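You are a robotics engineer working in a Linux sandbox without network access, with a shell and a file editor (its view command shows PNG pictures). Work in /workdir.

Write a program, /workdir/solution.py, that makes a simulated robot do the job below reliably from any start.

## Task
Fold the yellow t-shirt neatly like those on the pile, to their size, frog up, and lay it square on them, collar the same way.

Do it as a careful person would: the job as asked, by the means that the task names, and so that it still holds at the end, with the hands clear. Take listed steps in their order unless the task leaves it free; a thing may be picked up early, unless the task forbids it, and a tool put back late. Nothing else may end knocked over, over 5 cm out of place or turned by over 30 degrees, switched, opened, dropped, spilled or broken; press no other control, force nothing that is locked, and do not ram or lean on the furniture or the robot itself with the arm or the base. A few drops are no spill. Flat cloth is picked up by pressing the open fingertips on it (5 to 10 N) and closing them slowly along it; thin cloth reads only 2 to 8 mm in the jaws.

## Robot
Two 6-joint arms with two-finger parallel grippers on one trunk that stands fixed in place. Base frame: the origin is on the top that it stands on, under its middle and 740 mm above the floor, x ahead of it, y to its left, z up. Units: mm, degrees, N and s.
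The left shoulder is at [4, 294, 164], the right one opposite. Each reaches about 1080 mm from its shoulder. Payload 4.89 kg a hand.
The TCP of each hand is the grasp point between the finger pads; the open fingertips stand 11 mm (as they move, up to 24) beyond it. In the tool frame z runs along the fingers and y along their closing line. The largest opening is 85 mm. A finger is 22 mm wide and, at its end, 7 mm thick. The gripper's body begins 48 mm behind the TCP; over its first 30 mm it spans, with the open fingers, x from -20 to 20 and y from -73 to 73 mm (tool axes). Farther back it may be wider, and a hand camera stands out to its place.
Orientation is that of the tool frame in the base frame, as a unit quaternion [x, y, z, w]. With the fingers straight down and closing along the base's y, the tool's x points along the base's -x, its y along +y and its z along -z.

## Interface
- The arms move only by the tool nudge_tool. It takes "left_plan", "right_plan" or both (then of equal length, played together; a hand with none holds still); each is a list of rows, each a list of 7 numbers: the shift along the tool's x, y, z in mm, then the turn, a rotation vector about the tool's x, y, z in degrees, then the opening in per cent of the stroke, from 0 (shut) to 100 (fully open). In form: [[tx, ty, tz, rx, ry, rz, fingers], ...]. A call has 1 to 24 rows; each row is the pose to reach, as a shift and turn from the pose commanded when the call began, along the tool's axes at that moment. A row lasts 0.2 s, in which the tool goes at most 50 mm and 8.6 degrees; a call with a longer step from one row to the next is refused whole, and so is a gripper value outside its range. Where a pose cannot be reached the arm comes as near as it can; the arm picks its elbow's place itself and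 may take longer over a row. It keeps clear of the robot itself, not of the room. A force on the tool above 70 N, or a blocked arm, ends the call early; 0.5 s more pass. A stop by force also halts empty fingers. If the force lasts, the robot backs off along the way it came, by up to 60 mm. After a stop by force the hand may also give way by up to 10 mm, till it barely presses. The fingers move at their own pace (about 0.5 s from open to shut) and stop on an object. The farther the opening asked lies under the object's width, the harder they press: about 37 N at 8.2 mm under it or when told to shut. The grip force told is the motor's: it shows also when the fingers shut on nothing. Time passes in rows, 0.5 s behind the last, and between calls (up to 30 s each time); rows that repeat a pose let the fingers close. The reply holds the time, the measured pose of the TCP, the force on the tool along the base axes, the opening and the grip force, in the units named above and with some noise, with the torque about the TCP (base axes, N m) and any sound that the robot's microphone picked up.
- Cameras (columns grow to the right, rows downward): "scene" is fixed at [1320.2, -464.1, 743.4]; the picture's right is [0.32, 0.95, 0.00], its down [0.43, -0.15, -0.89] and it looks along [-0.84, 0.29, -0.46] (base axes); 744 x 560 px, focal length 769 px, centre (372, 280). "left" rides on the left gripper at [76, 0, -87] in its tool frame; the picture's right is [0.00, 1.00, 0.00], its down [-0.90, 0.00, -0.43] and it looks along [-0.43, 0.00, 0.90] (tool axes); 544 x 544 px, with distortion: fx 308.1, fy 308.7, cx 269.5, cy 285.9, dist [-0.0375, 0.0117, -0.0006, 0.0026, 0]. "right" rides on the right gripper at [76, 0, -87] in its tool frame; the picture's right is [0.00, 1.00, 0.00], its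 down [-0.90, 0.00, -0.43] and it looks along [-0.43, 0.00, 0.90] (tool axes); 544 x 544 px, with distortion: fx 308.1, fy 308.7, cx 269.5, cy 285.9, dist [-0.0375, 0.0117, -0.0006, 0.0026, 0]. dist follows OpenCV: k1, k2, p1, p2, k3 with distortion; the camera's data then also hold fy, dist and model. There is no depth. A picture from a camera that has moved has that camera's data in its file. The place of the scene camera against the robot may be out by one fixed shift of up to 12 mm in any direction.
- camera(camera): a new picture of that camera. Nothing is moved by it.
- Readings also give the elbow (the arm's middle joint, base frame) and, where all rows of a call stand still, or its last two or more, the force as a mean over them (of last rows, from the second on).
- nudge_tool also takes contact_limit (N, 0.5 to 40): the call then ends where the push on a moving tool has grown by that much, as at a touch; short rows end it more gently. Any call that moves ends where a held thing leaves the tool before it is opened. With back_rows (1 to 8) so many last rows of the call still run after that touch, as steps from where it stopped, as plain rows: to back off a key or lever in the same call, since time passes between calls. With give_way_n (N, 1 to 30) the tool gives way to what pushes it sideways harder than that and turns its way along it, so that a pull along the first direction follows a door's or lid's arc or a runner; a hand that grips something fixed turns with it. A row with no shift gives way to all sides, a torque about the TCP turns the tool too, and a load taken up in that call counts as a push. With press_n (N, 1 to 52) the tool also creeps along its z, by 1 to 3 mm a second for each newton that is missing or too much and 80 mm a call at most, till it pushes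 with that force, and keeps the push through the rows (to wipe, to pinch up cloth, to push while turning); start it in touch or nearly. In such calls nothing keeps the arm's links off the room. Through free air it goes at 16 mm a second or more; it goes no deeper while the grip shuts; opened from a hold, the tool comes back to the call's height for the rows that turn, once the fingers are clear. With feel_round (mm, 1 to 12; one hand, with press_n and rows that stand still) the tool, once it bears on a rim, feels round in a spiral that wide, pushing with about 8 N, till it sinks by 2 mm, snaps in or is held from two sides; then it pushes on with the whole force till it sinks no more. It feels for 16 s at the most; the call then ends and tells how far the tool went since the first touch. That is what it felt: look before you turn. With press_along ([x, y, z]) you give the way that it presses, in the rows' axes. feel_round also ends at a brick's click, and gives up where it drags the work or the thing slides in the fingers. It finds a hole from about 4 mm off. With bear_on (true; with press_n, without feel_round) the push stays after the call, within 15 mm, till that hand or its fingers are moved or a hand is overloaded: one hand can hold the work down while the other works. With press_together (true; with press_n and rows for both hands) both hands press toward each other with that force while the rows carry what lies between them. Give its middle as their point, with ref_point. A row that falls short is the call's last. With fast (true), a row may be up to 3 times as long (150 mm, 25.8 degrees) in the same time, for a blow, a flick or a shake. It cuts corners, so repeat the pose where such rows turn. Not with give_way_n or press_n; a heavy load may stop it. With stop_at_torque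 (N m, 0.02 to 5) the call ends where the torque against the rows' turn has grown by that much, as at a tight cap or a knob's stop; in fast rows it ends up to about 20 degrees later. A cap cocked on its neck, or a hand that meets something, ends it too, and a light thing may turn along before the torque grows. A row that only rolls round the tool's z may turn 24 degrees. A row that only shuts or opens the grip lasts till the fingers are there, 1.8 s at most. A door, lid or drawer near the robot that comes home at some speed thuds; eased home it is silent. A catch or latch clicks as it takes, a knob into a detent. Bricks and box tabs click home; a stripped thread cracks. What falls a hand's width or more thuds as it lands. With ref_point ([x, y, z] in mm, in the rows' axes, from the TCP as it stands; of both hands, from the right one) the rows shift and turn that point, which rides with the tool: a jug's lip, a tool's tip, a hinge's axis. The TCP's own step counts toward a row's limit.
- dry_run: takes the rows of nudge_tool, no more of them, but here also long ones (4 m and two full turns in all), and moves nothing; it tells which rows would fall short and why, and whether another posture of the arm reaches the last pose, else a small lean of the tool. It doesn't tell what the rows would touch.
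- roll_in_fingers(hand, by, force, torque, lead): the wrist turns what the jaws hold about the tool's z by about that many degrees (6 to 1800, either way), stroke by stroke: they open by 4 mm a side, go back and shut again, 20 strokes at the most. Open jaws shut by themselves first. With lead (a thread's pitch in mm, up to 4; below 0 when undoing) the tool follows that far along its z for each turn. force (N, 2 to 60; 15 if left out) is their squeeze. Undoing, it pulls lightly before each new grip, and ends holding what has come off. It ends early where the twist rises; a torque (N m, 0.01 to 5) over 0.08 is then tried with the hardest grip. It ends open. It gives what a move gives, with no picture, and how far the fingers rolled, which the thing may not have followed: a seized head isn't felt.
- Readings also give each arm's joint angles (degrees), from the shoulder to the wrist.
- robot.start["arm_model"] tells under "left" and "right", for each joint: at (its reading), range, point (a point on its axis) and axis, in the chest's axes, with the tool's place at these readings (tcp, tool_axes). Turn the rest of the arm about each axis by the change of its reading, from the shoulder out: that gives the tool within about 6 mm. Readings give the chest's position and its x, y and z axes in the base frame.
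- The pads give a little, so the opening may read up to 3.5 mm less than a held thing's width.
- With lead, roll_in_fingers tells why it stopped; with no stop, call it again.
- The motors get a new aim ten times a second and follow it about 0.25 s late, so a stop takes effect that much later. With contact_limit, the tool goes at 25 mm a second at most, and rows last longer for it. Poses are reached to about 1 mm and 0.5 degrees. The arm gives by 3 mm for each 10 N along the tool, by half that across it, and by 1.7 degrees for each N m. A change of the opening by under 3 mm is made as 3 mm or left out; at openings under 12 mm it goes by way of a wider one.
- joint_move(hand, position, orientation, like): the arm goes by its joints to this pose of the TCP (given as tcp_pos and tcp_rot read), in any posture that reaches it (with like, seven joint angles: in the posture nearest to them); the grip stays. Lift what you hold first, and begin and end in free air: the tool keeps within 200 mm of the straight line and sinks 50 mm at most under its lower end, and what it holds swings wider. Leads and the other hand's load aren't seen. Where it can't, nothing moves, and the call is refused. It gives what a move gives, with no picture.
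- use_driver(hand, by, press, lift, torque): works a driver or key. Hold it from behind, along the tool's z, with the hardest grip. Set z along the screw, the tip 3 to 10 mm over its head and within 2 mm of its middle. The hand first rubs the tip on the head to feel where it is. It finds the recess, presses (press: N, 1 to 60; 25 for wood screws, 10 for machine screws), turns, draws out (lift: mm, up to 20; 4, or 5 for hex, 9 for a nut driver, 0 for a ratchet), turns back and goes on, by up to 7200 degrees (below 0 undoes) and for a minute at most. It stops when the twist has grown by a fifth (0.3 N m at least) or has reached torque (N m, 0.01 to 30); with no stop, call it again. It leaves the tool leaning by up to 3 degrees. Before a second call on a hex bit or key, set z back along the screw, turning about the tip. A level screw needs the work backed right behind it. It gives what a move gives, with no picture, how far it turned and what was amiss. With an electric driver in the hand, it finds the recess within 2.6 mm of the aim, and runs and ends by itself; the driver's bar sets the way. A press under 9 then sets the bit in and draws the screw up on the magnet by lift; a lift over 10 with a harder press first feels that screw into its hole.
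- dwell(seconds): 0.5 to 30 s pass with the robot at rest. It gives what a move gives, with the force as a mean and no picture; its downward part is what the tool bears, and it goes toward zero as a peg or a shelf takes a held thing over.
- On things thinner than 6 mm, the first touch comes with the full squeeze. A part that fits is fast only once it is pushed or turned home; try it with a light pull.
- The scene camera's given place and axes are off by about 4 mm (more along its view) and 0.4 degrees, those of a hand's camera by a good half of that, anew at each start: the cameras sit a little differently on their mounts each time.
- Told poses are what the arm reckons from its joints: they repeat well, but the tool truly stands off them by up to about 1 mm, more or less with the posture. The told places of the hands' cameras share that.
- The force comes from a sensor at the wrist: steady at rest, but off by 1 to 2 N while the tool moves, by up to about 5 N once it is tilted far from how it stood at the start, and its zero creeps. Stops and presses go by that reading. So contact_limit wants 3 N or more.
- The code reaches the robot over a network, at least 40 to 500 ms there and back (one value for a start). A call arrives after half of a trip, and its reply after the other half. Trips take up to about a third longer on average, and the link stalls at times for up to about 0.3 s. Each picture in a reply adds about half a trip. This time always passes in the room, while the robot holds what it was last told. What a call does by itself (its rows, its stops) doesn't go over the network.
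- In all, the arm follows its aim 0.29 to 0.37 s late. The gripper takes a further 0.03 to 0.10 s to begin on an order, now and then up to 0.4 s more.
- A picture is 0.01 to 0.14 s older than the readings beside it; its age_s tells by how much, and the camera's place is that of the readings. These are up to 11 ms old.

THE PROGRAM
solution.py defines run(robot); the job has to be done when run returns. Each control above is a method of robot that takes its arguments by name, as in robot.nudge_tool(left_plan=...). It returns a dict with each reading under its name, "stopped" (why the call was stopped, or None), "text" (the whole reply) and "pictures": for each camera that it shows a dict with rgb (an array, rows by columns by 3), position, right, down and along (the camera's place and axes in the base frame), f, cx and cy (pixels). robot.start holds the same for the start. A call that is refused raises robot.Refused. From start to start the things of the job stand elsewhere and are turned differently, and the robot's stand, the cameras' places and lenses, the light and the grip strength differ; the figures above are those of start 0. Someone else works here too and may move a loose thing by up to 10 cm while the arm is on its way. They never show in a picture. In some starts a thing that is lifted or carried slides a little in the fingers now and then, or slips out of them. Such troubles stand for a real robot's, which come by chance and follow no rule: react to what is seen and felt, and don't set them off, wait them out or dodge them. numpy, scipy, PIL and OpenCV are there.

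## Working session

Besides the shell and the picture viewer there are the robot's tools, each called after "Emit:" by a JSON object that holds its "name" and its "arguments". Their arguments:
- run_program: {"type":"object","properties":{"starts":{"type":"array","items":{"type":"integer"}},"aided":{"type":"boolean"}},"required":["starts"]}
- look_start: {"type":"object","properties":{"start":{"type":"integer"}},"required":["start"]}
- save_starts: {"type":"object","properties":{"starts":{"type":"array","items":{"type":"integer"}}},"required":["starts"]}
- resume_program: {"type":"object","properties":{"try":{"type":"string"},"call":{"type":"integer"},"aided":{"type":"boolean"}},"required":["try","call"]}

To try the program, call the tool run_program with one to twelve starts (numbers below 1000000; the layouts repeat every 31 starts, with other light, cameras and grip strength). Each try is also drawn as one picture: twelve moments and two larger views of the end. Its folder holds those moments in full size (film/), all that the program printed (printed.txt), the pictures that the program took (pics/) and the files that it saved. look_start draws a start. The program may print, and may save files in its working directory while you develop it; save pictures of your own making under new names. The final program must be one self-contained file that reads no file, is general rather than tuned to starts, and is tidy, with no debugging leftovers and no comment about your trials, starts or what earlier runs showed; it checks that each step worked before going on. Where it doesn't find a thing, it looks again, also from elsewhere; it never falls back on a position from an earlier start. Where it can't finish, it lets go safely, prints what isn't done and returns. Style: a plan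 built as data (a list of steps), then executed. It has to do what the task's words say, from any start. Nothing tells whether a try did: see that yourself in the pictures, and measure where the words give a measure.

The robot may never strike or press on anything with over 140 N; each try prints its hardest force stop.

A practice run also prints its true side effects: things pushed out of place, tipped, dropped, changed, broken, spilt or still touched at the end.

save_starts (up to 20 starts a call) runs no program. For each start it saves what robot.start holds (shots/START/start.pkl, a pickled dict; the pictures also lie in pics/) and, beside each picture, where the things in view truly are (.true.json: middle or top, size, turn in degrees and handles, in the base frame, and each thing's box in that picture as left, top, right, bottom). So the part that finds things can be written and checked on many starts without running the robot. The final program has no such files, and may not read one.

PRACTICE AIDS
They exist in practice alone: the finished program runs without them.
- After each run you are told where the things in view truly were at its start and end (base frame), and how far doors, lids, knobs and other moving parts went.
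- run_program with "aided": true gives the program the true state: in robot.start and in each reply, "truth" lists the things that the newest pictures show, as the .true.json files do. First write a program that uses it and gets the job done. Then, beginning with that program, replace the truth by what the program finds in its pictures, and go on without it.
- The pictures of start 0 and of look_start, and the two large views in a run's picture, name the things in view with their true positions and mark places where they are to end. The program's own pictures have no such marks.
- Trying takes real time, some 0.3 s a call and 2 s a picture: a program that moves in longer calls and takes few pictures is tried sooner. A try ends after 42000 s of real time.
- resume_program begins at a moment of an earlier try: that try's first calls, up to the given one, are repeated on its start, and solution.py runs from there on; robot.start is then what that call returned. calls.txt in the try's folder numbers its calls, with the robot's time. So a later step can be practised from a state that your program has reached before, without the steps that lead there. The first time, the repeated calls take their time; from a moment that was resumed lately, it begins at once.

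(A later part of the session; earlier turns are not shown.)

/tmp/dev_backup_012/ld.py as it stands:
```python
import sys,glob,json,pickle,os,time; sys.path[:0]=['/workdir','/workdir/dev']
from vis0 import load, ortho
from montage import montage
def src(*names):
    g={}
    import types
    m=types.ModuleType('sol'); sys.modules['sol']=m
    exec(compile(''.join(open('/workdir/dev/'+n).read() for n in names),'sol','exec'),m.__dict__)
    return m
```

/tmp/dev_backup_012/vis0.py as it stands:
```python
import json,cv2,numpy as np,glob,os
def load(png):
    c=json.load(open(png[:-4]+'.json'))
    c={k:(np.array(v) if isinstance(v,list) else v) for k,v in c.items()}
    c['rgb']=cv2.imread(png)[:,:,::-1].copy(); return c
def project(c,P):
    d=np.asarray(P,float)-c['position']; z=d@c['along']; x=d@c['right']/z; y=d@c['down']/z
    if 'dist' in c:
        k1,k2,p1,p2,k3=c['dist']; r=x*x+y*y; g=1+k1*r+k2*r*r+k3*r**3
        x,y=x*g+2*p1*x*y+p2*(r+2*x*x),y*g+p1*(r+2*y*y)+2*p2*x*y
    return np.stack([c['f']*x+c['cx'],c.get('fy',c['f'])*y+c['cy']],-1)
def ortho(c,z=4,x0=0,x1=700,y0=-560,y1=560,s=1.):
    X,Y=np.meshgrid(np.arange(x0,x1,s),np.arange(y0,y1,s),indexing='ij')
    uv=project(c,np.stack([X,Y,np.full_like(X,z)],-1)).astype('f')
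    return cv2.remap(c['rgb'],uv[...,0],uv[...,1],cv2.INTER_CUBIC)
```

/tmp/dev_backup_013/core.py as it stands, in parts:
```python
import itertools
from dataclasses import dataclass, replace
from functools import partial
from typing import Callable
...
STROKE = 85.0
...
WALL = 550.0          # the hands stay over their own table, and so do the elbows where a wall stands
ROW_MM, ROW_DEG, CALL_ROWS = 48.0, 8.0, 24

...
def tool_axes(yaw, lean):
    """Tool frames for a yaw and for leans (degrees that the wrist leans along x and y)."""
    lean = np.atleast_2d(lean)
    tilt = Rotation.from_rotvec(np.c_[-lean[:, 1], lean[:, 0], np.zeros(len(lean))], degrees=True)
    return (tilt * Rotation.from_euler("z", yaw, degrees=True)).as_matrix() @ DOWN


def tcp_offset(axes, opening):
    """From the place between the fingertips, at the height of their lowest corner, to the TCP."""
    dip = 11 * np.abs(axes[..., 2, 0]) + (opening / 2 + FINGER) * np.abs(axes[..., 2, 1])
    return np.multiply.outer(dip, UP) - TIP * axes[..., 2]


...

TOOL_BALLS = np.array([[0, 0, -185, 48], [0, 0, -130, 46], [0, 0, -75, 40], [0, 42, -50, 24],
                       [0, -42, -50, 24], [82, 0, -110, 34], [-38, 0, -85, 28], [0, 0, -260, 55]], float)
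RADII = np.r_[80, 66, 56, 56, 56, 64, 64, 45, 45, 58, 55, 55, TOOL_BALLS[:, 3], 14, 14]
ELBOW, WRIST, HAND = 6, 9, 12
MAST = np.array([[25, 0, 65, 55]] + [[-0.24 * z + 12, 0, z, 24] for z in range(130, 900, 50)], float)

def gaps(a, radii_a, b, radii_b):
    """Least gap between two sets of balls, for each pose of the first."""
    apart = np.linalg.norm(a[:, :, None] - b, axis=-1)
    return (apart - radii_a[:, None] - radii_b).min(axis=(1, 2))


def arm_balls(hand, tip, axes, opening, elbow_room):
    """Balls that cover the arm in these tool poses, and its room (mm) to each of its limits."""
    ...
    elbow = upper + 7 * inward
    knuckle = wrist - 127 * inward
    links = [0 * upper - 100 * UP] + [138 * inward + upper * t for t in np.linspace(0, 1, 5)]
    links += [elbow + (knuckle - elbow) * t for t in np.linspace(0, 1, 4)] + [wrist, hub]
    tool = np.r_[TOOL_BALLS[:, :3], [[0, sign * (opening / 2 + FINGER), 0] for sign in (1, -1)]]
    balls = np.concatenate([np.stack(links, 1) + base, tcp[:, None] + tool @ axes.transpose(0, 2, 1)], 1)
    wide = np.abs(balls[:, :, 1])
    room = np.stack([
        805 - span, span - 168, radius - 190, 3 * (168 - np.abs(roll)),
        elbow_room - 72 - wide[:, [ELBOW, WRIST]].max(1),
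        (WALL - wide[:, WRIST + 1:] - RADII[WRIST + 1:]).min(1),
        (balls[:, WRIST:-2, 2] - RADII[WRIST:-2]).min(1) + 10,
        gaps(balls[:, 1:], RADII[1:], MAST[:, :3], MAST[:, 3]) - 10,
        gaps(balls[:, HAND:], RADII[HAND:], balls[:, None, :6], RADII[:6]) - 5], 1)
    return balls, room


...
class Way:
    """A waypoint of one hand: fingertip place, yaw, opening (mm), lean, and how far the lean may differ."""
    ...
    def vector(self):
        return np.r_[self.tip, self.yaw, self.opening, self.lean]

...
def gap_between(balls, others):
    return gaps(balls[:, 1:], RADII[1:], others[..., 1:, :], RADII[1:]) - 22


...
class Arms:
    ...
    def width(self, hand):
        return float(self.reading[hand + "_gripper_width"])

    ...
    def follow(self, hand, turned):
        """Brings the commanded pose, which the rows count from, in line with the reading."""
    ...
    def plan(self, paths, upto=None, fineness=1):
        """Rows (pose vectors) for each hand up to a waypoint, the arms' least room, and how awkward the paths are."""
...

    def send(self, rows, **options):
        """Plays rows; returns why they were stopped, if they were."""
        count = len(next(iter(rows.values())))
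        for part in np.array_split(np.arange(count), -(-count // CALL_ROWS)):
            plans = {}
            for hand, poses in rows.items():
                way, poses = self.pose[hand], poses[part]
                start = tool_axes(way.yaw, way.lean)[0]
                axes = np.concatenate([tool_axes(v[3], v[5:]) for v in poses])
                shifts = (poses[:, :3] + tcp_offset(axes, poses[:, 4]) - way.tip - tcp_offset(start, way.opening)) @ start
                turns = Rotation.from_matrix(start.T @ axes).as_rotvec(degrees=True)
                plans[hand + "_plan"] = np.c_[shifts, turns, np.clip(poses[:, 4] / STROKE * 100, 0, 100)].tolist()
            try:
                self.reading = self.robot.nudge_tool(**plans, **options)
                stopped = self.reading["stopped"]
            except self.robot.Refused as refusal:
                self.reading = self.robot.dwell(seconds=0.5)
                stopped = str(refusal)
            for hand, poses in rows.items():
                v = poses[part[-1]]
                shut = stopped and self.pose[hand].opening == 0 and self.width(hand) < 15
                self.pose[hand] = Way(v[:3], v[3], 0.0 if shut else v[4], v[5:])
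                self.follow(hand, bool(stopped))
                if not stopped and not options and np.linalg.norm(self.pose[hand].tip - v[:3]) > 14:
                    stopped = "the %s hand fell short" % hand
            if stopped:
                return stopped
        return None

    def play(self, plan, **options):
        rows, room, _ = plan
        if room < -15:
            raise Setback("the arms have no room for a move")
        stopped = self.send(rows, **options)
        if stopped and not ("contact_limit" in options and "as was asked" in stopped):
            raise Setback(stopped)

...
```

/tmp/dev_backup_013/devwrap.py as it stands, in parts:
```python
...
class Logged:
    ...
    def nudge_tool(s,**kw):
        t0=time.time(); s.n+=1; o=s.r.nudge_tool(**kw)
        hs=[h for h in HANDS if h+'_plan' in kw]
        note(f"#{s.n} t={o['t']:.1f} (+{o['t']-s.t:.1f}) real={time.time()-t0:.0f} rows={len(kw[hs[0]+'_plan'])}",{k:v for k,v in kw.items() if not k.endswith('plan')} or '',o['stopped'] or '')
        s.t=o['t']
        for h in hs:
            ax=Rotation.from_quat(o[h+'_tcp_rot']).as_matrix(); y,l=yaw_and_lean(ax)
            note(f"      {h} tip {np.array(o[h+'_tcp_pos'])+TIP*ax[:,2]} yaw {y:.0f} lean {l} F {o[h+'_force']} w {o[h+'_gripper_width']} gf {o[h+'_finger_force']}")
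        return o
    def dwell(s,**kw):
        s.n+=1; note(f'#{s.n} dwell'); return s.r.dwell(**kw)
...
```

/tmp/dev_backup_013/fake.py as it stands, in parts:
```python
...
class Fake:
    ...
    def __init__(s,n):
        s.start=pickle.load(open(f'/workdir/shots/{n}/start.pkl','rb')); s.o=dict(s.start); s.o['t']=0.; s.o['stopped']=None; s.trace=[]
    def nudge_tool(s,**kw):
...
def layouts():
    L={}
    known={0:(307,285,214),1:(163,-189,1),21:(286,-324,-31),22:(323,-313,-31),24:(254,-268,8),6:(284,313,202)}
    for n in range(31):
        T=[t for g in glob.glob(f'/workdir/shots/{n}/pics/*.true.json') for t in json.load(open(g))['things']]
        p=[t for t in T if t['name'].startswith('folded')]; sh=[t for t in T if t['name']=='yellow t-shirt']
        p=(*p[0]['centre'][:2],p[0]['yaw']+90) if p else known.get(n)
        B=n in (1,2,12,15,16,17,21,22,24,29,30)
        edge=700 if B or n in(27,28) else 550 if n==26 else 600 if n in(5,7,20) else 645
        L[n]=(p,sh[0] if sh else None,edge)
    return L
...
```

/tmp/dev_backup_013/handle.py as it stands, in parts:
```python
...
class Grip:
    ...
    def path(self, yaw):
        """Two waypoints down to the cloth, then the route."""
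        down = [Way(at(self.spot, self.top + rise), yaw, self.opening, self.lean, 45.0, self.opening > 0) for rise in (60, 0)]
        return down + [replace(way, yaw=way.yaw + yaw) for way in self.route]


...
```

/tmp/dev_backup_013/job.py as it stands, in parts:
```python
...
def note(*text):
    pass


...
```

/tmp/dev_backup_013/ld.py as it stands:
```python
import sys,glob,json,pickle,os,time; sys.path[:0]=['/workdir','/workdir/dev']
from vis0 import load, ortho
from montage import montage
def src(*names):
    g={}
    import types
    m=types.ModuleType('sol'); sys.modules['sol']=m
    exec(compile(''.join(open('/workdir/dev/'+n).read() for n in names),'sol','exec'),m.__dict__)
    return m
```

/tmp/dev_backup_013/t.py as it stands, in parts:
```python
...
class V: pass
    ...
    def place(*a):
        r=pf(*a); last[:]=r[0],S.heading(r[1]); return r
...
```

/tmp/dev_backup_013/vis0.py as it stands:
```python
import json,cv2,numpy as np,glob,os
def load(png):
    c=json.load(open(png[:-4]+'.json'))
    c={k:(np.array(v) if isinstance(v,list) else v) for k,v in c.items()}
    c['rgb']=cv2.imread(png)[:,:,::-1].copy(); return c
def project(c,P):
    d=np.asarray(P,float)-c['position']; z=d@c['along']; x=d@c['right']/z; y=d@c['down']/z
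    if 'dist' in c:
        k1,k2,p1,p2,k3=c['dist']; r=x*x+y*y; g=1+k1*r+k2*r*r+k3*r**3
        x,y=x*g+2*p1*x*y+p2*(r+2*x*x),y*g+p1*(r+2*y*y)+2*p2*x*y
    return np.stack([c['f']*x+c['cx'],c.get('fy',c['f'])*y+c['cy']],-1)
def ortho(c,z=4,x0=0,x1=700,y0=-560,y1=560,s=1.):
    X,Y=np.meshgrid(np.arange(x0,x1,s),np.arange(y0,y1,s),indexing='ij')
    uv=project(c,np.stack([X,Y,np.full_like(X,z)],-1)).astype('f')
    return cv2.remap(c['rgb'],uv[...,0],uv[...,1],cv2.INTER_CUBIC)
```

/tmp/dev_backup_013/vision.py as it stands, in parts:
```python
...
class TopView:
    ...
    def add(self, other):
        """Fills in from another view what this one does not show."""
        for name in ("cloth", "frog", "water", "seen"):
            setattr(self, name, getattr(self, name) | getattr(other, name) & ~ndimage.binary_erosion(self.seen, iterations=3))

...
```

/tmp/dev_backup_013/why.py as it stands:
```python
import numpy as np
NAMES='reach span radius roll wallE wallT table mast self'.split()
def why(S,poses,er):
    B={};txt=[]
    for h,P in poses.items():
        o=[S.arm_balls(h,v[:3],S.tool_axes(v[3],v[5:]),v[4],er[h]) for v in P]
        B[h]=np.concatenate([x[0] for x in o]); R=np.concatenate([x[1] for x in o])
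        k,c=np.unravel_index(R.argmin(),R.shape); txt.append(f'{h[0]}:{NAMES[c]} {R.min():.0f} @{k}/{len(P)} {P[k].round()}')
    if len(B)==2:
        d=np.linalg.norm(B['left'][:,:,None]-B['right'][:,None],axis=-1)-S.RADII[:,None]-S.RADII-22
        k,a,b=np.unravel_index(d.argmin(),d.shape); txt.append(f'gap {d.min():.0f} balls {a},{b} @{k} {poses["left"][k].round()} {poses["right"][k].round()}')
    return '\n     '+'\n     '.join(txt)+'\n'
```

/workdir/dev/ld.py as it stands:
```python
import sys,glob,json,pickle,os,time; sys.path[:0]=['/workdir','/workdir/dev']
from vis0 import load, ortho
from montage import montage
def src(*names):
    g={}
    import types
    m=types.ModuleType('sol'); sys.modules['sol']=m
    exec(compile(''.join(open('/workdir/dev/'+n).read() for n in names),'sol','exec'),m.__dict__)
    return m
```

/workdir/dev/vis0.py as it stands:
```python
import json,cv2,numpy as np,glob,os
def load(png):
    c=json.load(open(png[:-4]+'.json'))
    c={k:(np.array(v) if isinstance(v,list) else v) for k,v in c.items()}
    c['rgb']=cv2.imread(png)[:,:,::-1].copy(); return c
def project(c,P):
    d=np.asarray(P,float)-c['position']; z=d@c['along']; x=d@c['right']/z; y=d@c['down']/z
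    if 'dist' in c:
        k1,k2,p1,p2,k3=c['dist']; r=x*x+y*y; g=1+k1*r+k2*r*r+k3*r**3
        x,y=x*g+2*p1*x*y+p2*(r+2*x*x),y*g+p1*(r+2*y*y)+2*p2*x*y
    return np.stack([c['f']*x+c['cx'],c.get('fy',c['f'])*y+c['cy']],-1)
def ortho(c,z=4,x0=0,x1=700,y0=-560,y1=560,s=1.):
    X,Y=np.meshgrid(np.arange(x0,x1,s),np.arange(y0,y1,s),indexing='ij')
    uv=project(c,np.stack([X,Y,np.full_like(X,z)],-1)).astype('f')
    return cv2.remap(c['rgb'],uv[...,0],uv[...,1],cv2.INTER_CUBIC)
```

```bash
cd /workdir/dev; python3 - <<'E'
import re
s=open('core.py').read()
def rep(a,b):
    global s
    assert s.count(a)==1,(s.count(a),a); s=s.replace(a,b)
rep("import itertools\n","import itertools\nimport re\n")
rep("ROW_MM, ROW_DEG, CALL_ROWS = 48.0, 8.0, 24","ROW_MM, ROW_DEG, CALL_ROWS = 48.0, 8.0, 18")
rep("""TOOL_BALLS = np.array([[0, 0, -185, 48], [0, 0, -130, 46], [0, 0, -75, 40], [0, 42, -50, 24],
                       [0, -42, -50, 24], [82, 0, -110, 34], [-38, 0, -85, 28], [0, 0, -260, 55]], float)
RADII = np.r_[80, 66, 56, 56, 56, 64, 64, 45, 45, 58, 55, 55, TOOL_BALLS[:, 3], 14, 14]
ELBOW, WRIST, HAND = 6, 9, 12
MAST = np.array([[25, 0, 65, 55]] + [[-0.24 * z + 12, 0, z, 24] for z in range(130, 900, 50)], float)""",
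"""TOOL_BALLS = np.array([[0, 0, -185, 48], [0, 0, -130, 52], [0, 0, -75, 40], [0, 42, -50, 24],
                       [0, -42, -50, 24], [82, 0, -110, 30], [-38, 0, -85, 24], [0, 0, -260, 50]], float)
RADII = np.r_[92, 88, 58, 62, 72, 76, 66, 50, 52, 60, 56, 48, TOOL_BALLS[:, 3], 16, 16]
ELBOW, WRIST = 6, 9
MAST = np.array([[25, 0, 65, 47]] + [[-0.24 * z + 12, 0, z, 22] for z in range(130, 900, 50)], float)""")
rep("radius - 190,","radius - 178,")
rep("MAST[:, :3], MAST[:, 3]) - 10,","MAST[:, :3], MAST[:, 3]) - 5,")
rep("gaps(balls[:, HAND:], RADII[HAND:], balls[:, None, :6], RADII[:6]) - 5], 1)","gaps(balls[:, WRIST + 1:], RADII[WRIST + 1:], balls[:, None, :4], RADII[:4]) - 8], 1)")
rep("others[..., 1:, :], RADII[1:]) - 22","others[..., 1:, :], RADII[1:]) - 8")
a=s.index("    def send(self, rows"); b=s.index("    def play(self")
s=s[:a]+'''    def relative(self, hand, poses):
        """Pose vectors as rows that count from the hand's commanded pose."""
        way = self.pose[hand]
        start = tool_axes(way.yaw, way.lean)[0]
        axes = np.concatenate([tool_axes(v[3], v[5:]) for v in poses])
        shifts = (poses[:, :3] + tcp_offset(axes, poses[:, 4]) - way.tip - tcp_offset(start, way.opening)) @ start
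        turns = Rotation.from_matrix(start.T @ axes).as_rotvec(degrees=True)
        return np.c_[shifts, turns, np.clip(poses[:, 4] / STROKE * 100, 0, 100)].round(3)

    def call(self, rows, **options):
        """Plays rows in one call; returns why it was stopped, if it was, and how many of the rows were played."""
        plans = {hand: self.relative(hand, poses) for hand, poses in rows.items()}
        leads = int(max(max(np.linalg.norm(plan[0, :3]) / 49.5, np.linalg.norm(plan[0, 3:6]) / 8.5) for plan in plans.values()))
        shares = np.c_[np.outer(np.arange(1, leads + 1) / (leads + 1), np.ones(6)), np.ones(leads)]
        played = len(next(iter(rows.values())))
        try:
            self.reading = self.robot.nudge_tool(
                **{hand + "_plan": np.r_[shares * plan[0], plan].tolist() for hand, plan in plans.items()}, **options)
            stopped = self.reading["stopped"]
        except self.robot.Refused as refusal:
            self.reading = self.robot.dwell(seconds=0.5)
            stopped = str(refusal)
        short = re.search(r"out of reach.*?row (\\d+)", self.reading["text"])
        if short:
            played = int(np.clip(int(short[1]) - leads, 1, played))
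        for hand, poses in rows.items():
            v = poses[played - 1]
            shut = stopped and self.width(hand) < 15
            self.pose[hand] = Way(v[:3], v[3], 0.0 if shut else v[4], v[5:])
            self.follow(hand, bool(stopped or short))
            if not stopped and not options and np.linalg.norm(self.pose[hand].tip - v[:3]) > 40:
                stopped = "the %s hand fell short" % hand
        return stopped, played

    def send(self, rows, **options):
        """Plays rows, going on past those that the arms only come near to; returns why they were stopped, if they were."""
        left, stopped = np.arange(len(next(iter(rows.values())))), None
        while len(left) and not stopped:
            part = np.array_split(left, -(-len(left) // CALL_ROWS))[0]
            stopped, played = self.call({hand: poses[part] for hand, poses in rows.items()}, **options)
            left = left[played:]
        return stopped

    def pinch(self, hands, force, waits=3, quick=False):
        """Presses the open fingers on the cloth and shuts them in place."""
        rows = {}
        for hand in hands:
            way = self.pose[hand]
            axes = tool_axes(way.yaw, way.lean)[0]
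            shut = replace(way, tip=way.tip + (not quick) * (tcp_offset(axes, way.opening) - tcp_offset(axes, 0.0)), opening=0.0)
            rows[hand] = np.array([way.vector()] * waits + [shut.vector()])
        self.send(rows, press_n=force)

'''+s[b:]
open('core.py','w').write(s)
s=open('why.py').read(); rep("-S.RADII-22","-S.RADII-8"); open('why.py','w').write(s)
s=open('fake.py').read(); rep("s.o['stopped']=None;","s.o['stopped']=None; s.o['text']='';"); rep("600 if n in(5,7,20) else 645","600 if n==5 else 643"); rep("550 if n==26","545 if n in(7,20,26)"); open('fake.py','w').write(s)
s=open('devwrap.py').read(); rep("or '',o['stopped'] or '')","or '',o['stopped'] or '',*re.findall('.*out of reach.*',o['text']))")
rep("t0=time.time(); s.n+=1; o=s.r.nudge_tool(**kw)","t0=time.time(); s.n+=1\n        try: o=s.r.nudge_tool(**kw)\n        except s.Refused as e: note(f'#{s.n} REFUSED',e,time.time()-t0); raise")
open('devwrap.py','w').write(s)
E
grep -n "HAND\b" core.py handle.py job.py; grep -h "stopped\|as was asked\|left the" -r ../runs/013*/log.txt | cut -c1-220 | sed 's/^#[0-9]* t=[^ ]* ([^)]*) real=[0-9]* rows=[0-9]*//' | sort | uniq -c | sort -rn | head -8; grep -h "^setback" ../runs/0{08,13}*/log.txt | cut -c1-170 | sort | uniq -c | sort -rn | head -20
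```

```text
      2 setback stopped in row 17 (right hand): the arm was blocked (hand on something outside); the commanded pose is now the measured one
      2  {'contact_limit': 3.5} stopped in row 10 (right hand): the force on the tool changed by as much as was asked; the commanded pose now lies on the row's line, as far along as the tool got
      2   stopped in row 4 (left hand): the arm was blocked (hand on something outside); the commanded pose is now the measured one
      2   stopped in row 17 (right hand): the arm was blocked (hand on something outside); the commanded pose is now the measured one
      1 setback stopped in row 17 (left hand): the arm was blocked (hand on something outside); the commanded pose is now the measured one
      1 setback stopped in row 16 (left hand): the arm was blocked (hand on something outside); the commanded pose is now the measured one
      1 setback stopped in row 13 (right hand): the arm was blocked; the commanded pose is now the measured one
      1  {'contact_limit': 3.5} stopped in row 9 (right hand): the force on the tool changed by as much as was asked; the commanded pose now lies on the row's line, as far along as the tool got
      5 setback a pinch came up empty
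      4 setback the left hand fell short
      3 setback the right hand fell short
      3 setback the arms have no room for a move
      2 setback stopped in row 17 (right hand): the arm was blocked (hand on something outside); the commanded pose is now the measured one
      1 setback stopped in row 7 (right hand): the held thing left the tool; the commanded pose is now the measured one
      1 setback stopped in row 17 (left hand): the arm was blocked (hand on something outside); the commanded pose is now the measured one
      1 setback stopped in row 16 (left hand): the arm was blocked (hand on something outside); the commanded pose is now the measured one
      1 setback stopped in row 13 (right hand): the arm was blocked; the commanded pose is now the measured one
      1 setback row 1 steps farther than a row can; nothing moved
```

```bash
cd /workdir; for f in $(grep -l "blocked" runs/0{08,13}*/log.txt); do echo == $f; grep -E "^(STEP|MOVE|face)|blocked|^      " $f | grep -B0 -A2 -E "^#.*blocked" | cut -c1-170; grep -E "^(STEP|MOVE|face)|^#.*blocked" $f | grep -B2 blocked | cut -c1-60; done
```

```text
== runs/013_start33/log.txt
#25 t=62.4 (+3.8) real=149 rows=17  stopped in row 17 (right hand): the arm was blocked (hand on something outside); the commanded pose is now the measured one
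      left tip [605.3 173.9  29.1] yaw 90 lean [40.2 -0.2] F [-0.5, 1.2, 0.7] w 26.0 gf 0.1
      right tip [604.5 -92.5  30.4] yaw 90 lean [40.5 -0.1] F [-1.7, 1.0, 3.8] w 26.0 gf 0.1
--
#26 t=63.9 (+1.5) real=6 rows=5  stopped in row 4 (left hand): the arm was blocked; the commanded pose is now the measured one
      left tip [596.1 174.5  39.8] yaw 90 lean [42.2 -0.4] F [-0.3, 1.4, -0.6] w 50.0 gf 0.1
      right tip [595.  -93.3  41.7] yaw 90 lean [42.4  0.3] F [0.1, 1.0, 3.8] w 50.0 gf 0.0
--
#62 t=179.3 (+3.6) real=130 rows=16  stopped in row 16 (left hand): the arm was blocked (hand on something outside); the commanded pose is now the measured one
      left tip [604.3 173.1  30.8] yaw 90 lean [40.4 -0.2] F [-0.9, 0.2, 0.7] w 26.0 gf 0.1
      right tip [603.8 -91.8  30.7] yaw 90 lean [40.7  0.4] F [-2.1, 1.0, 4.0] w 26.0 gf 0.1
--
#63 t=181.5 (+2.2) real=28 rows=5  stopped in row 4 (right hand): the arm was blocked (hand on something outside); the commanded pose is now the measured one
      left tip [592.9 174.3  44.1] yaw 90 lean [42.6 -0.3] F [0.5, 1.4, 1.0] w 50.0 gf 0.1
      right tip [584.2 -93.5  35.9] yaw 90 lean [42.5  0.5] F [-1.9, 1.4, 4.1] w 50.0 gf 0.0
MOVE hem
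face up True
#25 t=62.4 (+3.8) real=149 rows=17  stopped in row 17 (right
#26 t=63.9 (+1.5) real=6 rows=5  stopped in row 4 (left hand
--
MOVE hem
face up True
#62 t=179.3 (+3.6) real=130 rows=16  stopped in row 16 (left
#63 t=181.5 (+2.2) real=28 rows=5  stopped in row 4 (right h
== runs/013_start48/log.txt
#33 t=98.2 (+3.2) real=148 rows=17  stopped in row 13 (right hand): the arm was blocked; the commanded pose is now the measured one
      left tip [565.6 233.2  29.2] yaw 100 lean [39.3 10.1] F [0.1, 0.3, 0.5] w 10.8 gf 0.1
      right tip [609.2 -20.1  32.1] yaw 100 lean [39.2 10.4] F [0.2, 0.0, -2.5] w 26.5 gf 0.1
--
#34 t=100.1 (+1.9) real=68 rows=6  stopped in row 5 (right hand): the arm was blocked (hand on something outside); the commanded pose is now the measured one
      left tip [564.2 233.2  61.3] yaw 100 lean [39.5 10.1] F [0.9, -0.1, 0.7] w 50.0 gf 0.0
      right tip [599.9 -22.3  42.5] yaw 100 lean [41.2 11.1] F [0.1, -0.1, -1.9] w 50.0 gf 0.0
MOVE hem
face up True
#33 t=98.2 (+3.2) real=148 rows=17  stopped in row 13 (right
#34 t=100.1 (+1.9) real=68 rows=6  stopped in row 5 (right h
== runs/013_start53/log.txt
#25 t=63.8 (+3.8) real=164 rows=17  stopped in row 17 (right hand): the arm was blocked (hand on something outside); the commanded pose is now the measured one
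      left tip [605.5 213.7  28.6] yaw 90 lean [40. -0.] F [-1.2, -0.7, 0.8] w 25.9 gf 0.0
      right tip [605.6 -52.3  29.5] yaw 90 lean [40.1  0.3] F [-2.7, 1.6, 1.6] w 25.9 gf 0.1
--
#26 t=66.0 (+2.2) real=26 rows=5  stopped in row 4 (left hand): the arm was blocked (hand on something outside); the commanded pose is now the measured one
      left tip [595.7 214.   39.9] yaw 90 lean [42.1 -0.2] F [-0.1, 0.2, 1.0] w 50.0 gf 0.1
      right tip [585.8 -54.   34. ] yaw 90 lean [42.2  0.7] F [-1.7, 2.2, 1.3] w 50.0 gf 0.1
MOVE hem
face up True
#25 t=63.8 (+3.8) real=164 rows=17  stopped in row 17 (right
#26 t=66.0 (+2.2) real=26 rows=5  stopped in row 4 (left han
== runs/013_start61/log.txt
#61 t=189.5 (+3.9) real=111 rows=17  stopped in row 17 (left hand): the arm was blocked (hand on something outside); the commanded pose is now the measured one
      left tip [605.7 175.   31.6] yaw 85 lean [40.  -5.5] F [-0.7, -1.8, -0.3] w 26.0 gf 0.2
      right tip [590.6 -91.   33.2] yaw 85 lean [39.1 -5.1] F [1.1, -0.8, 0.2] w 26.0 gf 0.1
--
#62 t=190.8 (+1.3) real=4 rows=5  stopped in row 4 (left hand): the arm was blocked (hand on something outside); the commanded pose is now the measured one
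      left tip [597.4 175.8  40.8] yaw 85 lean [41.7 -5.6] F [-0.1, -1.7, -0.7] w 50.0 gf 0.0
      right tip [590.5 -91.2  51. ] yaw 85 lean [39.5 -5.3] F [1.8, -0.1, 0.5] w 50.0 gf 0.1
MOVE hem
face up True
#61 t=189.5 (+3.9) real=111 rows=17  stopped in row 17 (left
#62 t=190.8 (+1.3) real=4 rows=5  stopped in row 4 (left han
```

```bash
cd /workdir; ls runs/013_start33/film runs/013_start53/film runs/013_start61/film| tr '\n' ' '; cat runs/013_start33/pics/000_scene.json; python3 - <<'E'
from PIL import Image
import glob
fs=['runs/013_start33/pics/000_scene.png','runs/013_start33/pics/000_left.png','runs/013_start33/pics/000_right.png']+[glob.glob('runs/013_start33/film/0%d_*'%k)[0] for k in (2,3)]+[glob.glob('runs/013_start53/film/04_*')[0]]
ims=[Image.open(f).convert('RGB') for f in fs]
W=Image.new('RGB',(3*640,2*482))
for k,i in enumerate(ims): i.thumbnail((640,482)); W.paste(i,((k%3)*640,(k//3)*482))
W.save('view/a.png')
E
```

```text
runs/013_start33/film: 00_0s.png 01_15s.png 02_39s.png 03_52s.png 04_64s.png 05_79s.png 06_103s.png 07_121s.png 08_139s.png 09_160s.png 10_190s.png 11_209s.png  runs/013_start53/film: 00_0s.png 01_15s.png 02_28s.png 03_48s.png 04_60s.png 05_76s.png 06_88s.png 07_102s.png 08_117s.png 09_145s.png 10_163s.png 11_184s.png  runs/013_start61/film: 00_0s.png 01_16s.png 02_40s.png 03_54s.png 04_66s.png 05_87s.png 06_105s.png 07_129s.png 08_148s.png 09_170s.png 10_206s.png 11_219s.png {"position": [864.3, 618.2, 587.2], "right": [-0.6035, 0.7974, 0.0], "down": [0.3259, 0.2466, -0.9127], "along": [-0.7277, -0.5508, -0.4087], "f": 769.3, "cx": 372.0, "cy": 280.0, "age_s": 0.032}
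```

View /workdir/view/a.png

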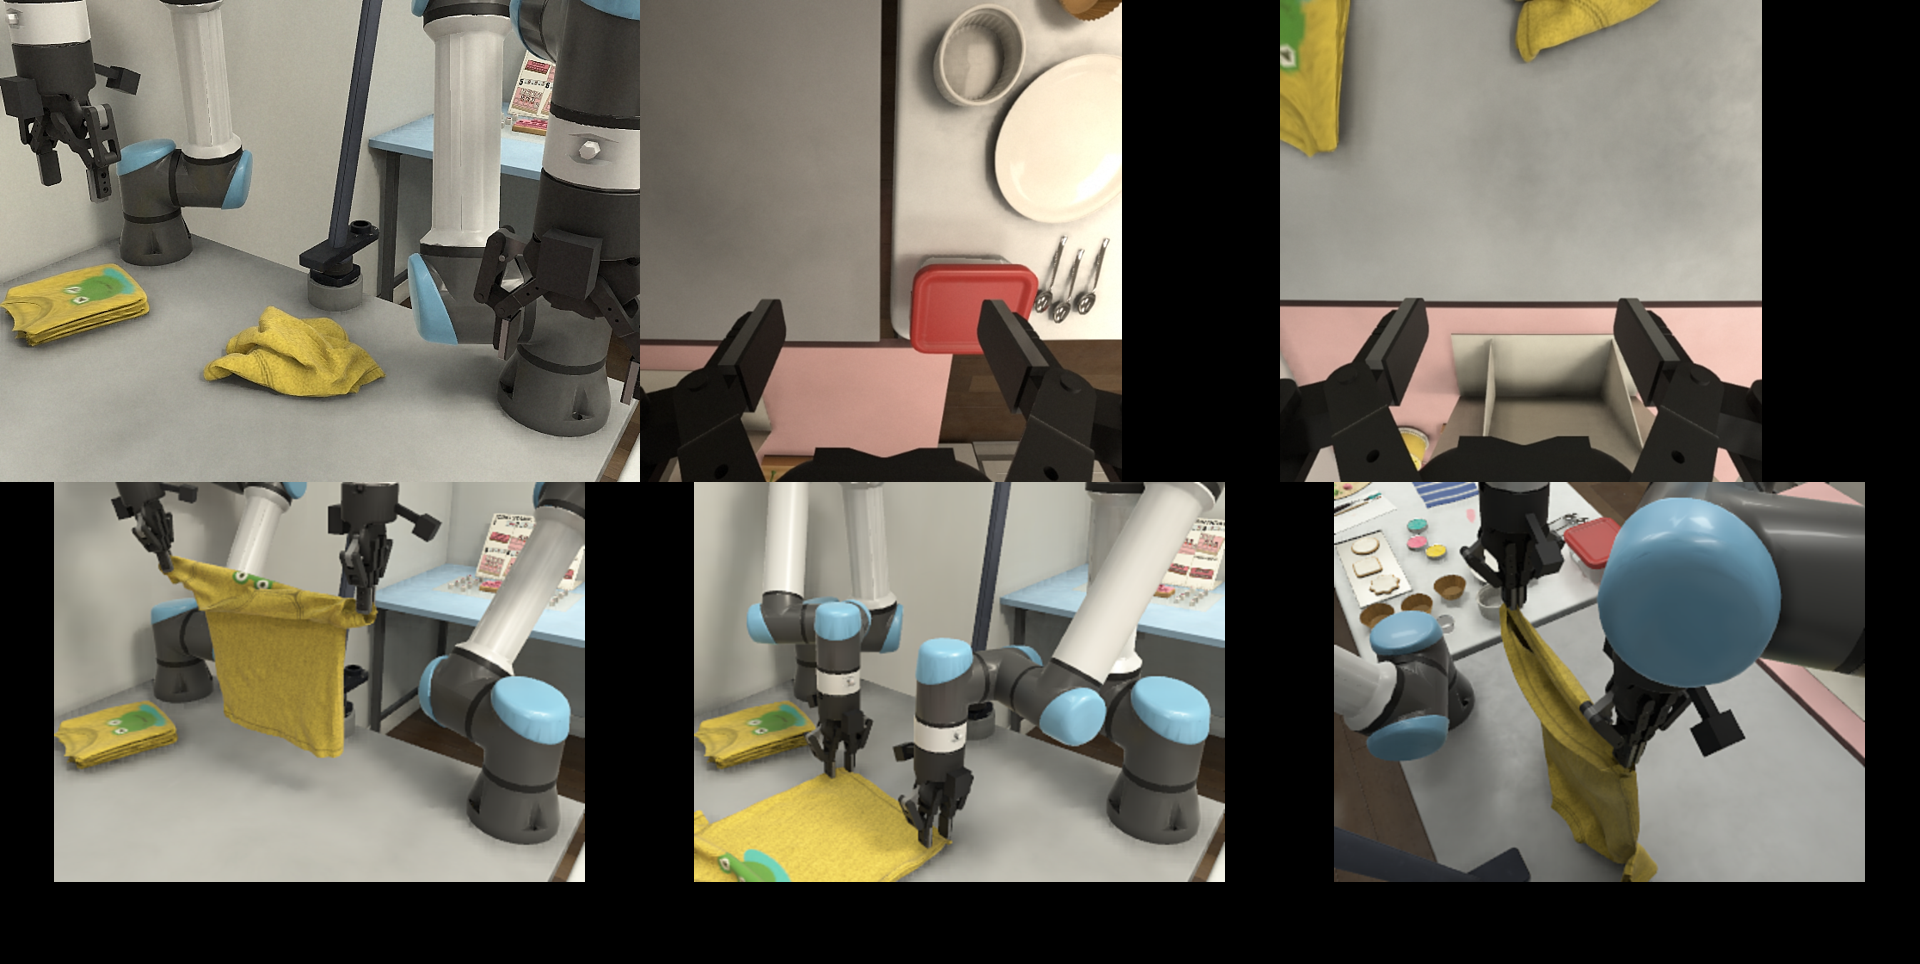

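```bash
cd /workdir; python3 - <<'E'
import json,glob,collections,numpy as np
R=collections.defaultdict(list)
for n in range(31):
    seen=set()
    for g in glob.glob(f'shots/{n}/pics/*.true.json'):
        for t in json.load(open(g))['things']:
            if 't-shirt' in t['name'] or 'size' not in t: continue
            k=(t['name'],tuple(t['centre']))
            if k in seen: continue
            seen.add(k)
            if t['foot_top_z'][1]>70 and abs(t['centre'][1])<900 and -600<t['centre'][0]<1200:
                R[t['name']].append((n,t['centre'],t['size'],t['yaw'],t['foot_top_z']))
for k,v in R.items():
    print(k,len(v))
    for e in v[:14]: print('    ',e)
E
```

```text
lid 11
     (1, [590.0, 645.0, 66.0], [170.0, 150.0, 17.0], -90.0, [58.0, 75.0])
     (2, [590.0, 645.0, 66.0], [170.0, 150.0, 17.0], -90.0, [58.0, 75.0])
     (12, [590.0, 645.0, 66.0], [170.0, 150.0, 17.0], -90.0, [58.0, 75.0])
     (15, [590.0, 645.0, 66.0], [170.0, 150.0, 17.0], -90.0, [58.0, 75.0])
     (16, [590.0, 645.0, 66.0], [170.0, 150.0, 17.0], -90.0, [58.0, 75.0])
     (17, [590.0, 645.0, 66.0], [170.0, 150.0, 17.0], -90.0, [58.0, 75.0])
     (21, [590.0, 645.0, 66.0], [170.0, 150.0, 17.0], -90.0, [58.0, 75.0])
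     (22, [590.0, 645.0, 66.0], [170.0, 150.0, 17.0], -90.0, [58.0, 75.0])
     (24, [590.0, 645.0, 66.0], [170.0, 150.0, 17.0], -90.0, [58.0, 75.0])
     (29, [590.0, 645.0, 66.0], [170.0, 150.0, 17.0], -90.0, [58.0, 75.0])
     (30, [590.0, 645.0, 66.0], [170.0, 150.0, 17.0], -90.0, [58.0, 75.0])
```

```bash
cd /workdir; python3 - <<'E'
import sys; sys.path.insert(0,'dev')
from ld import *
import numpy as np, cv2
G=sorted(glob.glob('runs/013_start33/pics/*.png'))
G=[g for g in G if 'scene' not in g][1:6]+['shots/0/pics/000_scene.png']
ims=[]
for g in G:
    c=load(g); print(g,np.round(c['position']),np.round(c['along'],2)); ims.append(c['rgb'][:,:,::-1].copy())
W=np.zeros((1120,3*744,3),'u1')
for k,i in enumerate(ims): W[(k//3)*560:(k//3)*560+i.shape[0],(k%3)*620:(k%3)*620+i.shape[1]]=i
cv2.imwrite('view/a.png',W[:,:1990])
E
```

```text
runs/013_start33/pics/000_right.png [399. -14. 439.] [ 0.43  0.   -0.9 ]
runs/013_start33/pics/002_left.png [399. 220. 568.] [ 0.24  0.15 -0.96]
runs/013_start33/pics/003_right.png [ 400. -240.  563.] [ 0.23  0.   -0.97]
runs/013_start33/pics/005_right.png [ 338. -320.  523.] [ 0.24  0.   -0.97]
runs/013_start33/pics/006_left.png [440. 149. 667.] [ 0.23  0.   -0.97]
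shots/0/pics/000_scene.png [1320. -464.  743.] [-0.84  0.29 -0.46]
```

View /workdir/view/a.png

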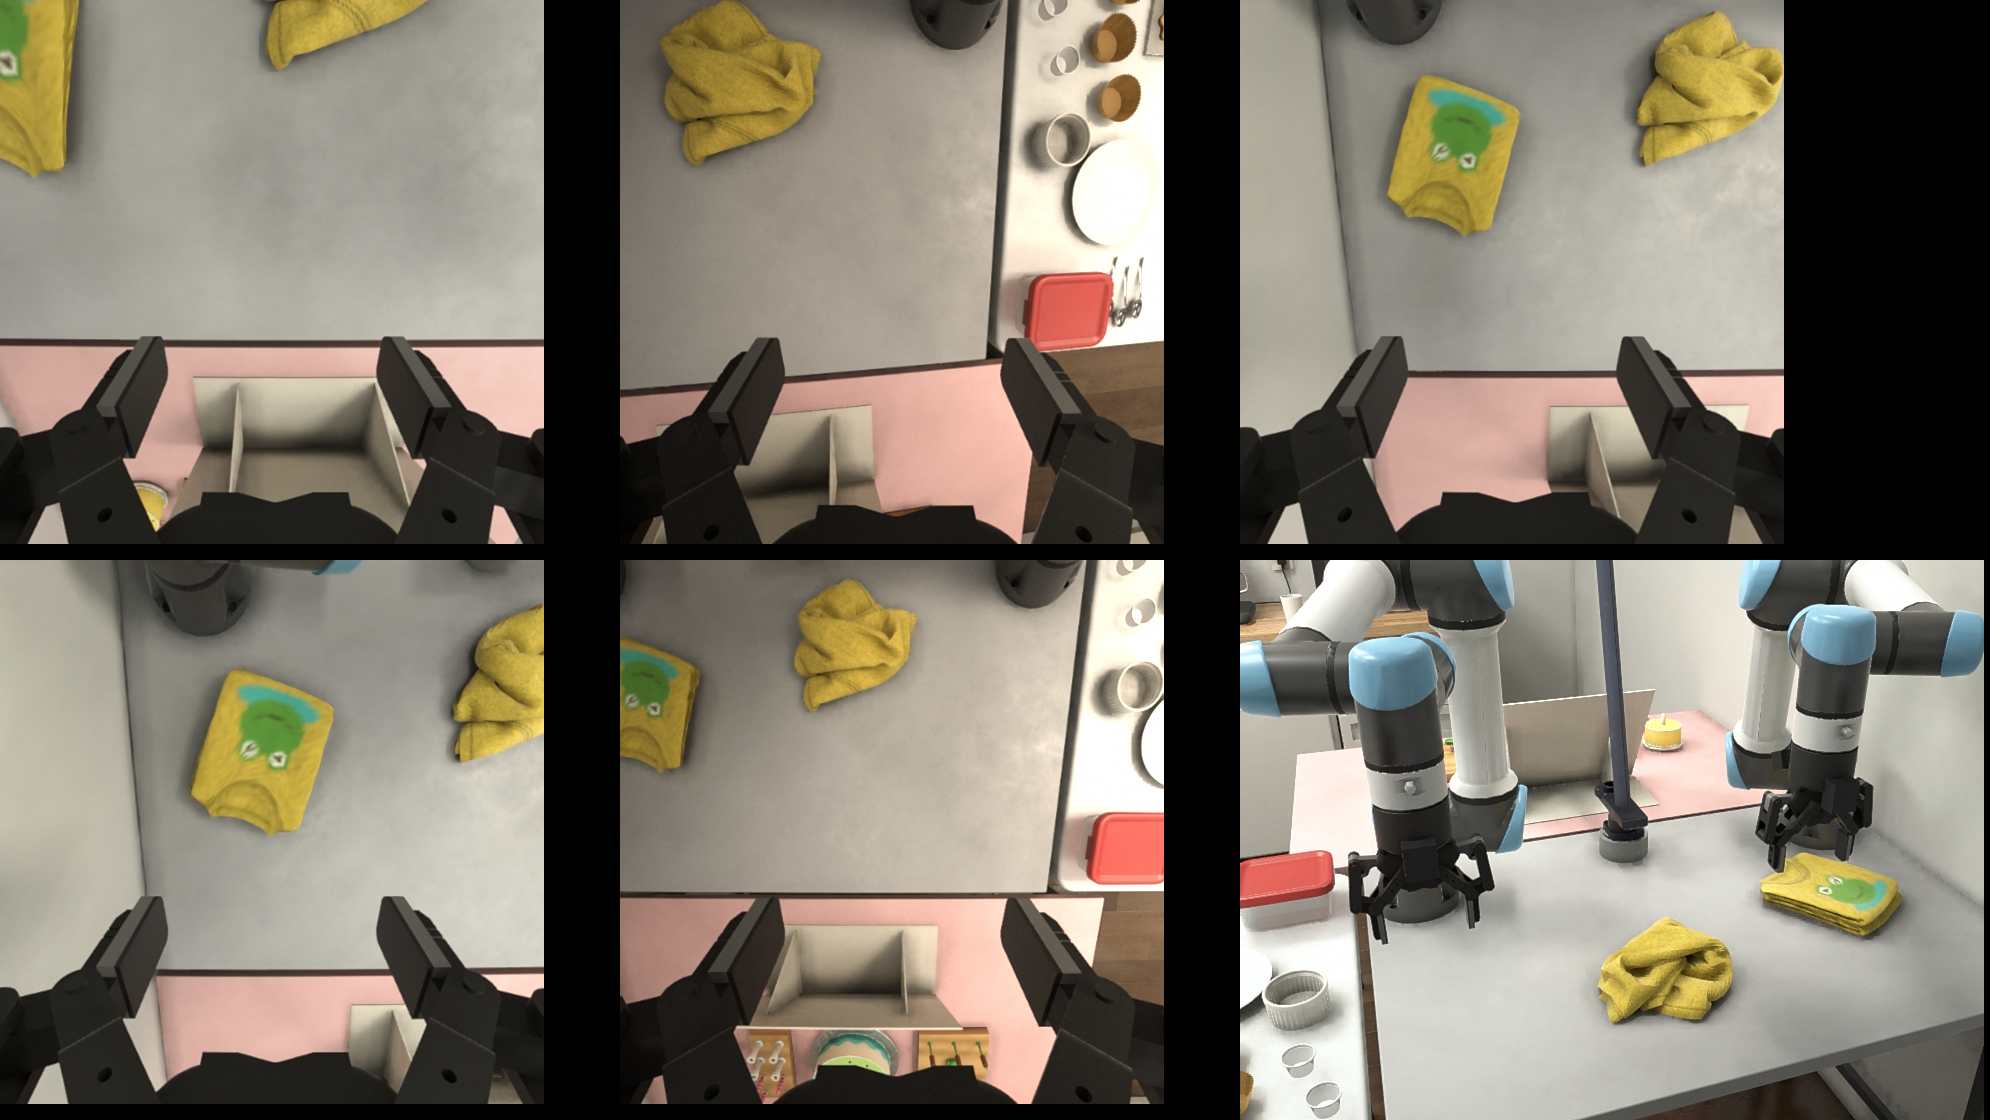

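```bash
cd /workdir; grep -A14 "^#24 " runs/013_start33/log.txt | cut -c1-200;  python3 - <<'E'
from PIL import Image
import glob
fs=['runs/013_start33/film/04_64s.png','runs/013_start61/film/04_66s.png','runs/013_start53/film/05_76s.png']+sorted(glob.glob('runs/013_start48/film/0[56]_*'))+sorted(glob.glob('runs/013_start32/film/04_*'))
print(fs)
ims=[Image.open(f).convert('RGB') for f in fs]
W=Image.new('RGB',(3*640,2*400))
for k,i in enumerate(ims): i.thumbnail((640,482)); W.paste(i,((k%3)*640,(k//3)*400))
W.save('view/a.png')
import sys; sys.path.insert(0,'dev')
from ld import *
import numpy as np
S=src('core.py'); np.set_printoptions(precision=0,suppress=True,linewidth=200)
for h,t in (('left',[605,174,29.]),('right',[605,-92,30.])):
    b,r=S.arm_balls(h,np.array(t),S.tool_axes(90,(40,0)),26,550); print(r); print(b[0][[6,9,10,11,17]])
E
```

```text
#24 t=58.6 (+4.2) real=221 rows=17  
      left tip [200.7 172.4 374.7] yaw 90 lean [ 9.8 -0.2] F [-0.9, -0.5, 0.0] w 2.8 gf 5.2
      right tip [201.8 -93.7 377.9] yaw 90 lean [ 9.2 13.8] F [-1.0, 0.1, 1.1] w 3.2 gf 5.1
#25 t=62.4 (+3.8) real=149 rows=17  stopped in row 17 (right hand): the arm was blocked (hand on something outside); the commanded pose is now the measured one
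      left tip [605.3 173.9  29.1] yaw 90 lean [40.2 -0.2] F [-0.5, 1.2, 0.7] w 26.0 gf 0.1
      right tip [604.5 -92.5  30.4] yaw 90 lean [40.5 -0.1] F [-1.7, 1.0, 3.8] w 26.0 gf 0.1
setback stopped in row 17 (right hand): the arm was blocked (hand on something outside); the commanded pose is now the measured one
#26 t=63.9 (+1.5) real=6 rows=5  stopped in row 4 (left hand): the arm was blocked; the commanded pose is now the measured one
      left tip [596.1 174.5  39.8] yaw 90 lean [42.2 -0.4] F [-0.3, 1.4, -0.6] w 50.0 gf 0.1
      right tip [595.  -93.3  41.7] yaw 90 lean [42.4  0.3] F [0.1, 1.0, 3.8] w 50.0 gf 0.0
#27 t=67.4 (+3.5) real=12 rows=13  
      left tip [489.4 150.  542.8] yaw -0 lean [11.4 -0. ] F [-0.8, -0.2, 0.2] w 82.8 gf 0.1
      right tip [ 387.7 -319.6  398.1] yaw -0 lean [12.2  0.1] F [-0.5, 0.5, 1.2] w 85.2 gf 0.1
#28 pic right {"centre": [386.0, 33.0, 7.0], "corners": [[590.0, -111.0, 15.0], [587.0, 196.0, 10.0], [269.0, 244.0, 12.0], [261.0, -160.0, 21.0]], "top_z": 35.0, "own_corners": [[579.0, 201.0, 16.0],
#29 pic left {"centre": [386.0, 33.0, 7.0], "corners": [[590.0, -111.0, 15.0], [587.0, 196.0, 10.0], [269.0, 244.0, 12.0], [261.0, -160.0, 21.0]], "top_z": 35.0, "own_corners": [[579.0, 201.0, 16.0], 
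['runs/013_start33/film/04_64s.png', 'runs/013_start61/film/04_66s.png', 'runs/013_start53/film/05_76s.png', 'runs/013_start48/film/05_82s.png', 'runs/013_start48/film/06_95s.png', 'runs/013_start32/film/04_66s.png']
[[124. 513. 579. 214. 112. 308.  45. 161. 385.]]
[[365. 366. 455.]
 [719. 311. 297.]
 [700. 186. 297.]
 [776. 174. 233.]
 [691.  92. 132.]]
[[ 94. 543. 610. 268. 149. 346.  46. 163. 403.]]
[[ 377. -329.  431.]
 [ 733. -235.  297.]
 [ 701. -112.  297.]
 [ 776.  -92.  234.]
 [ 691. -174.  133.]]
```

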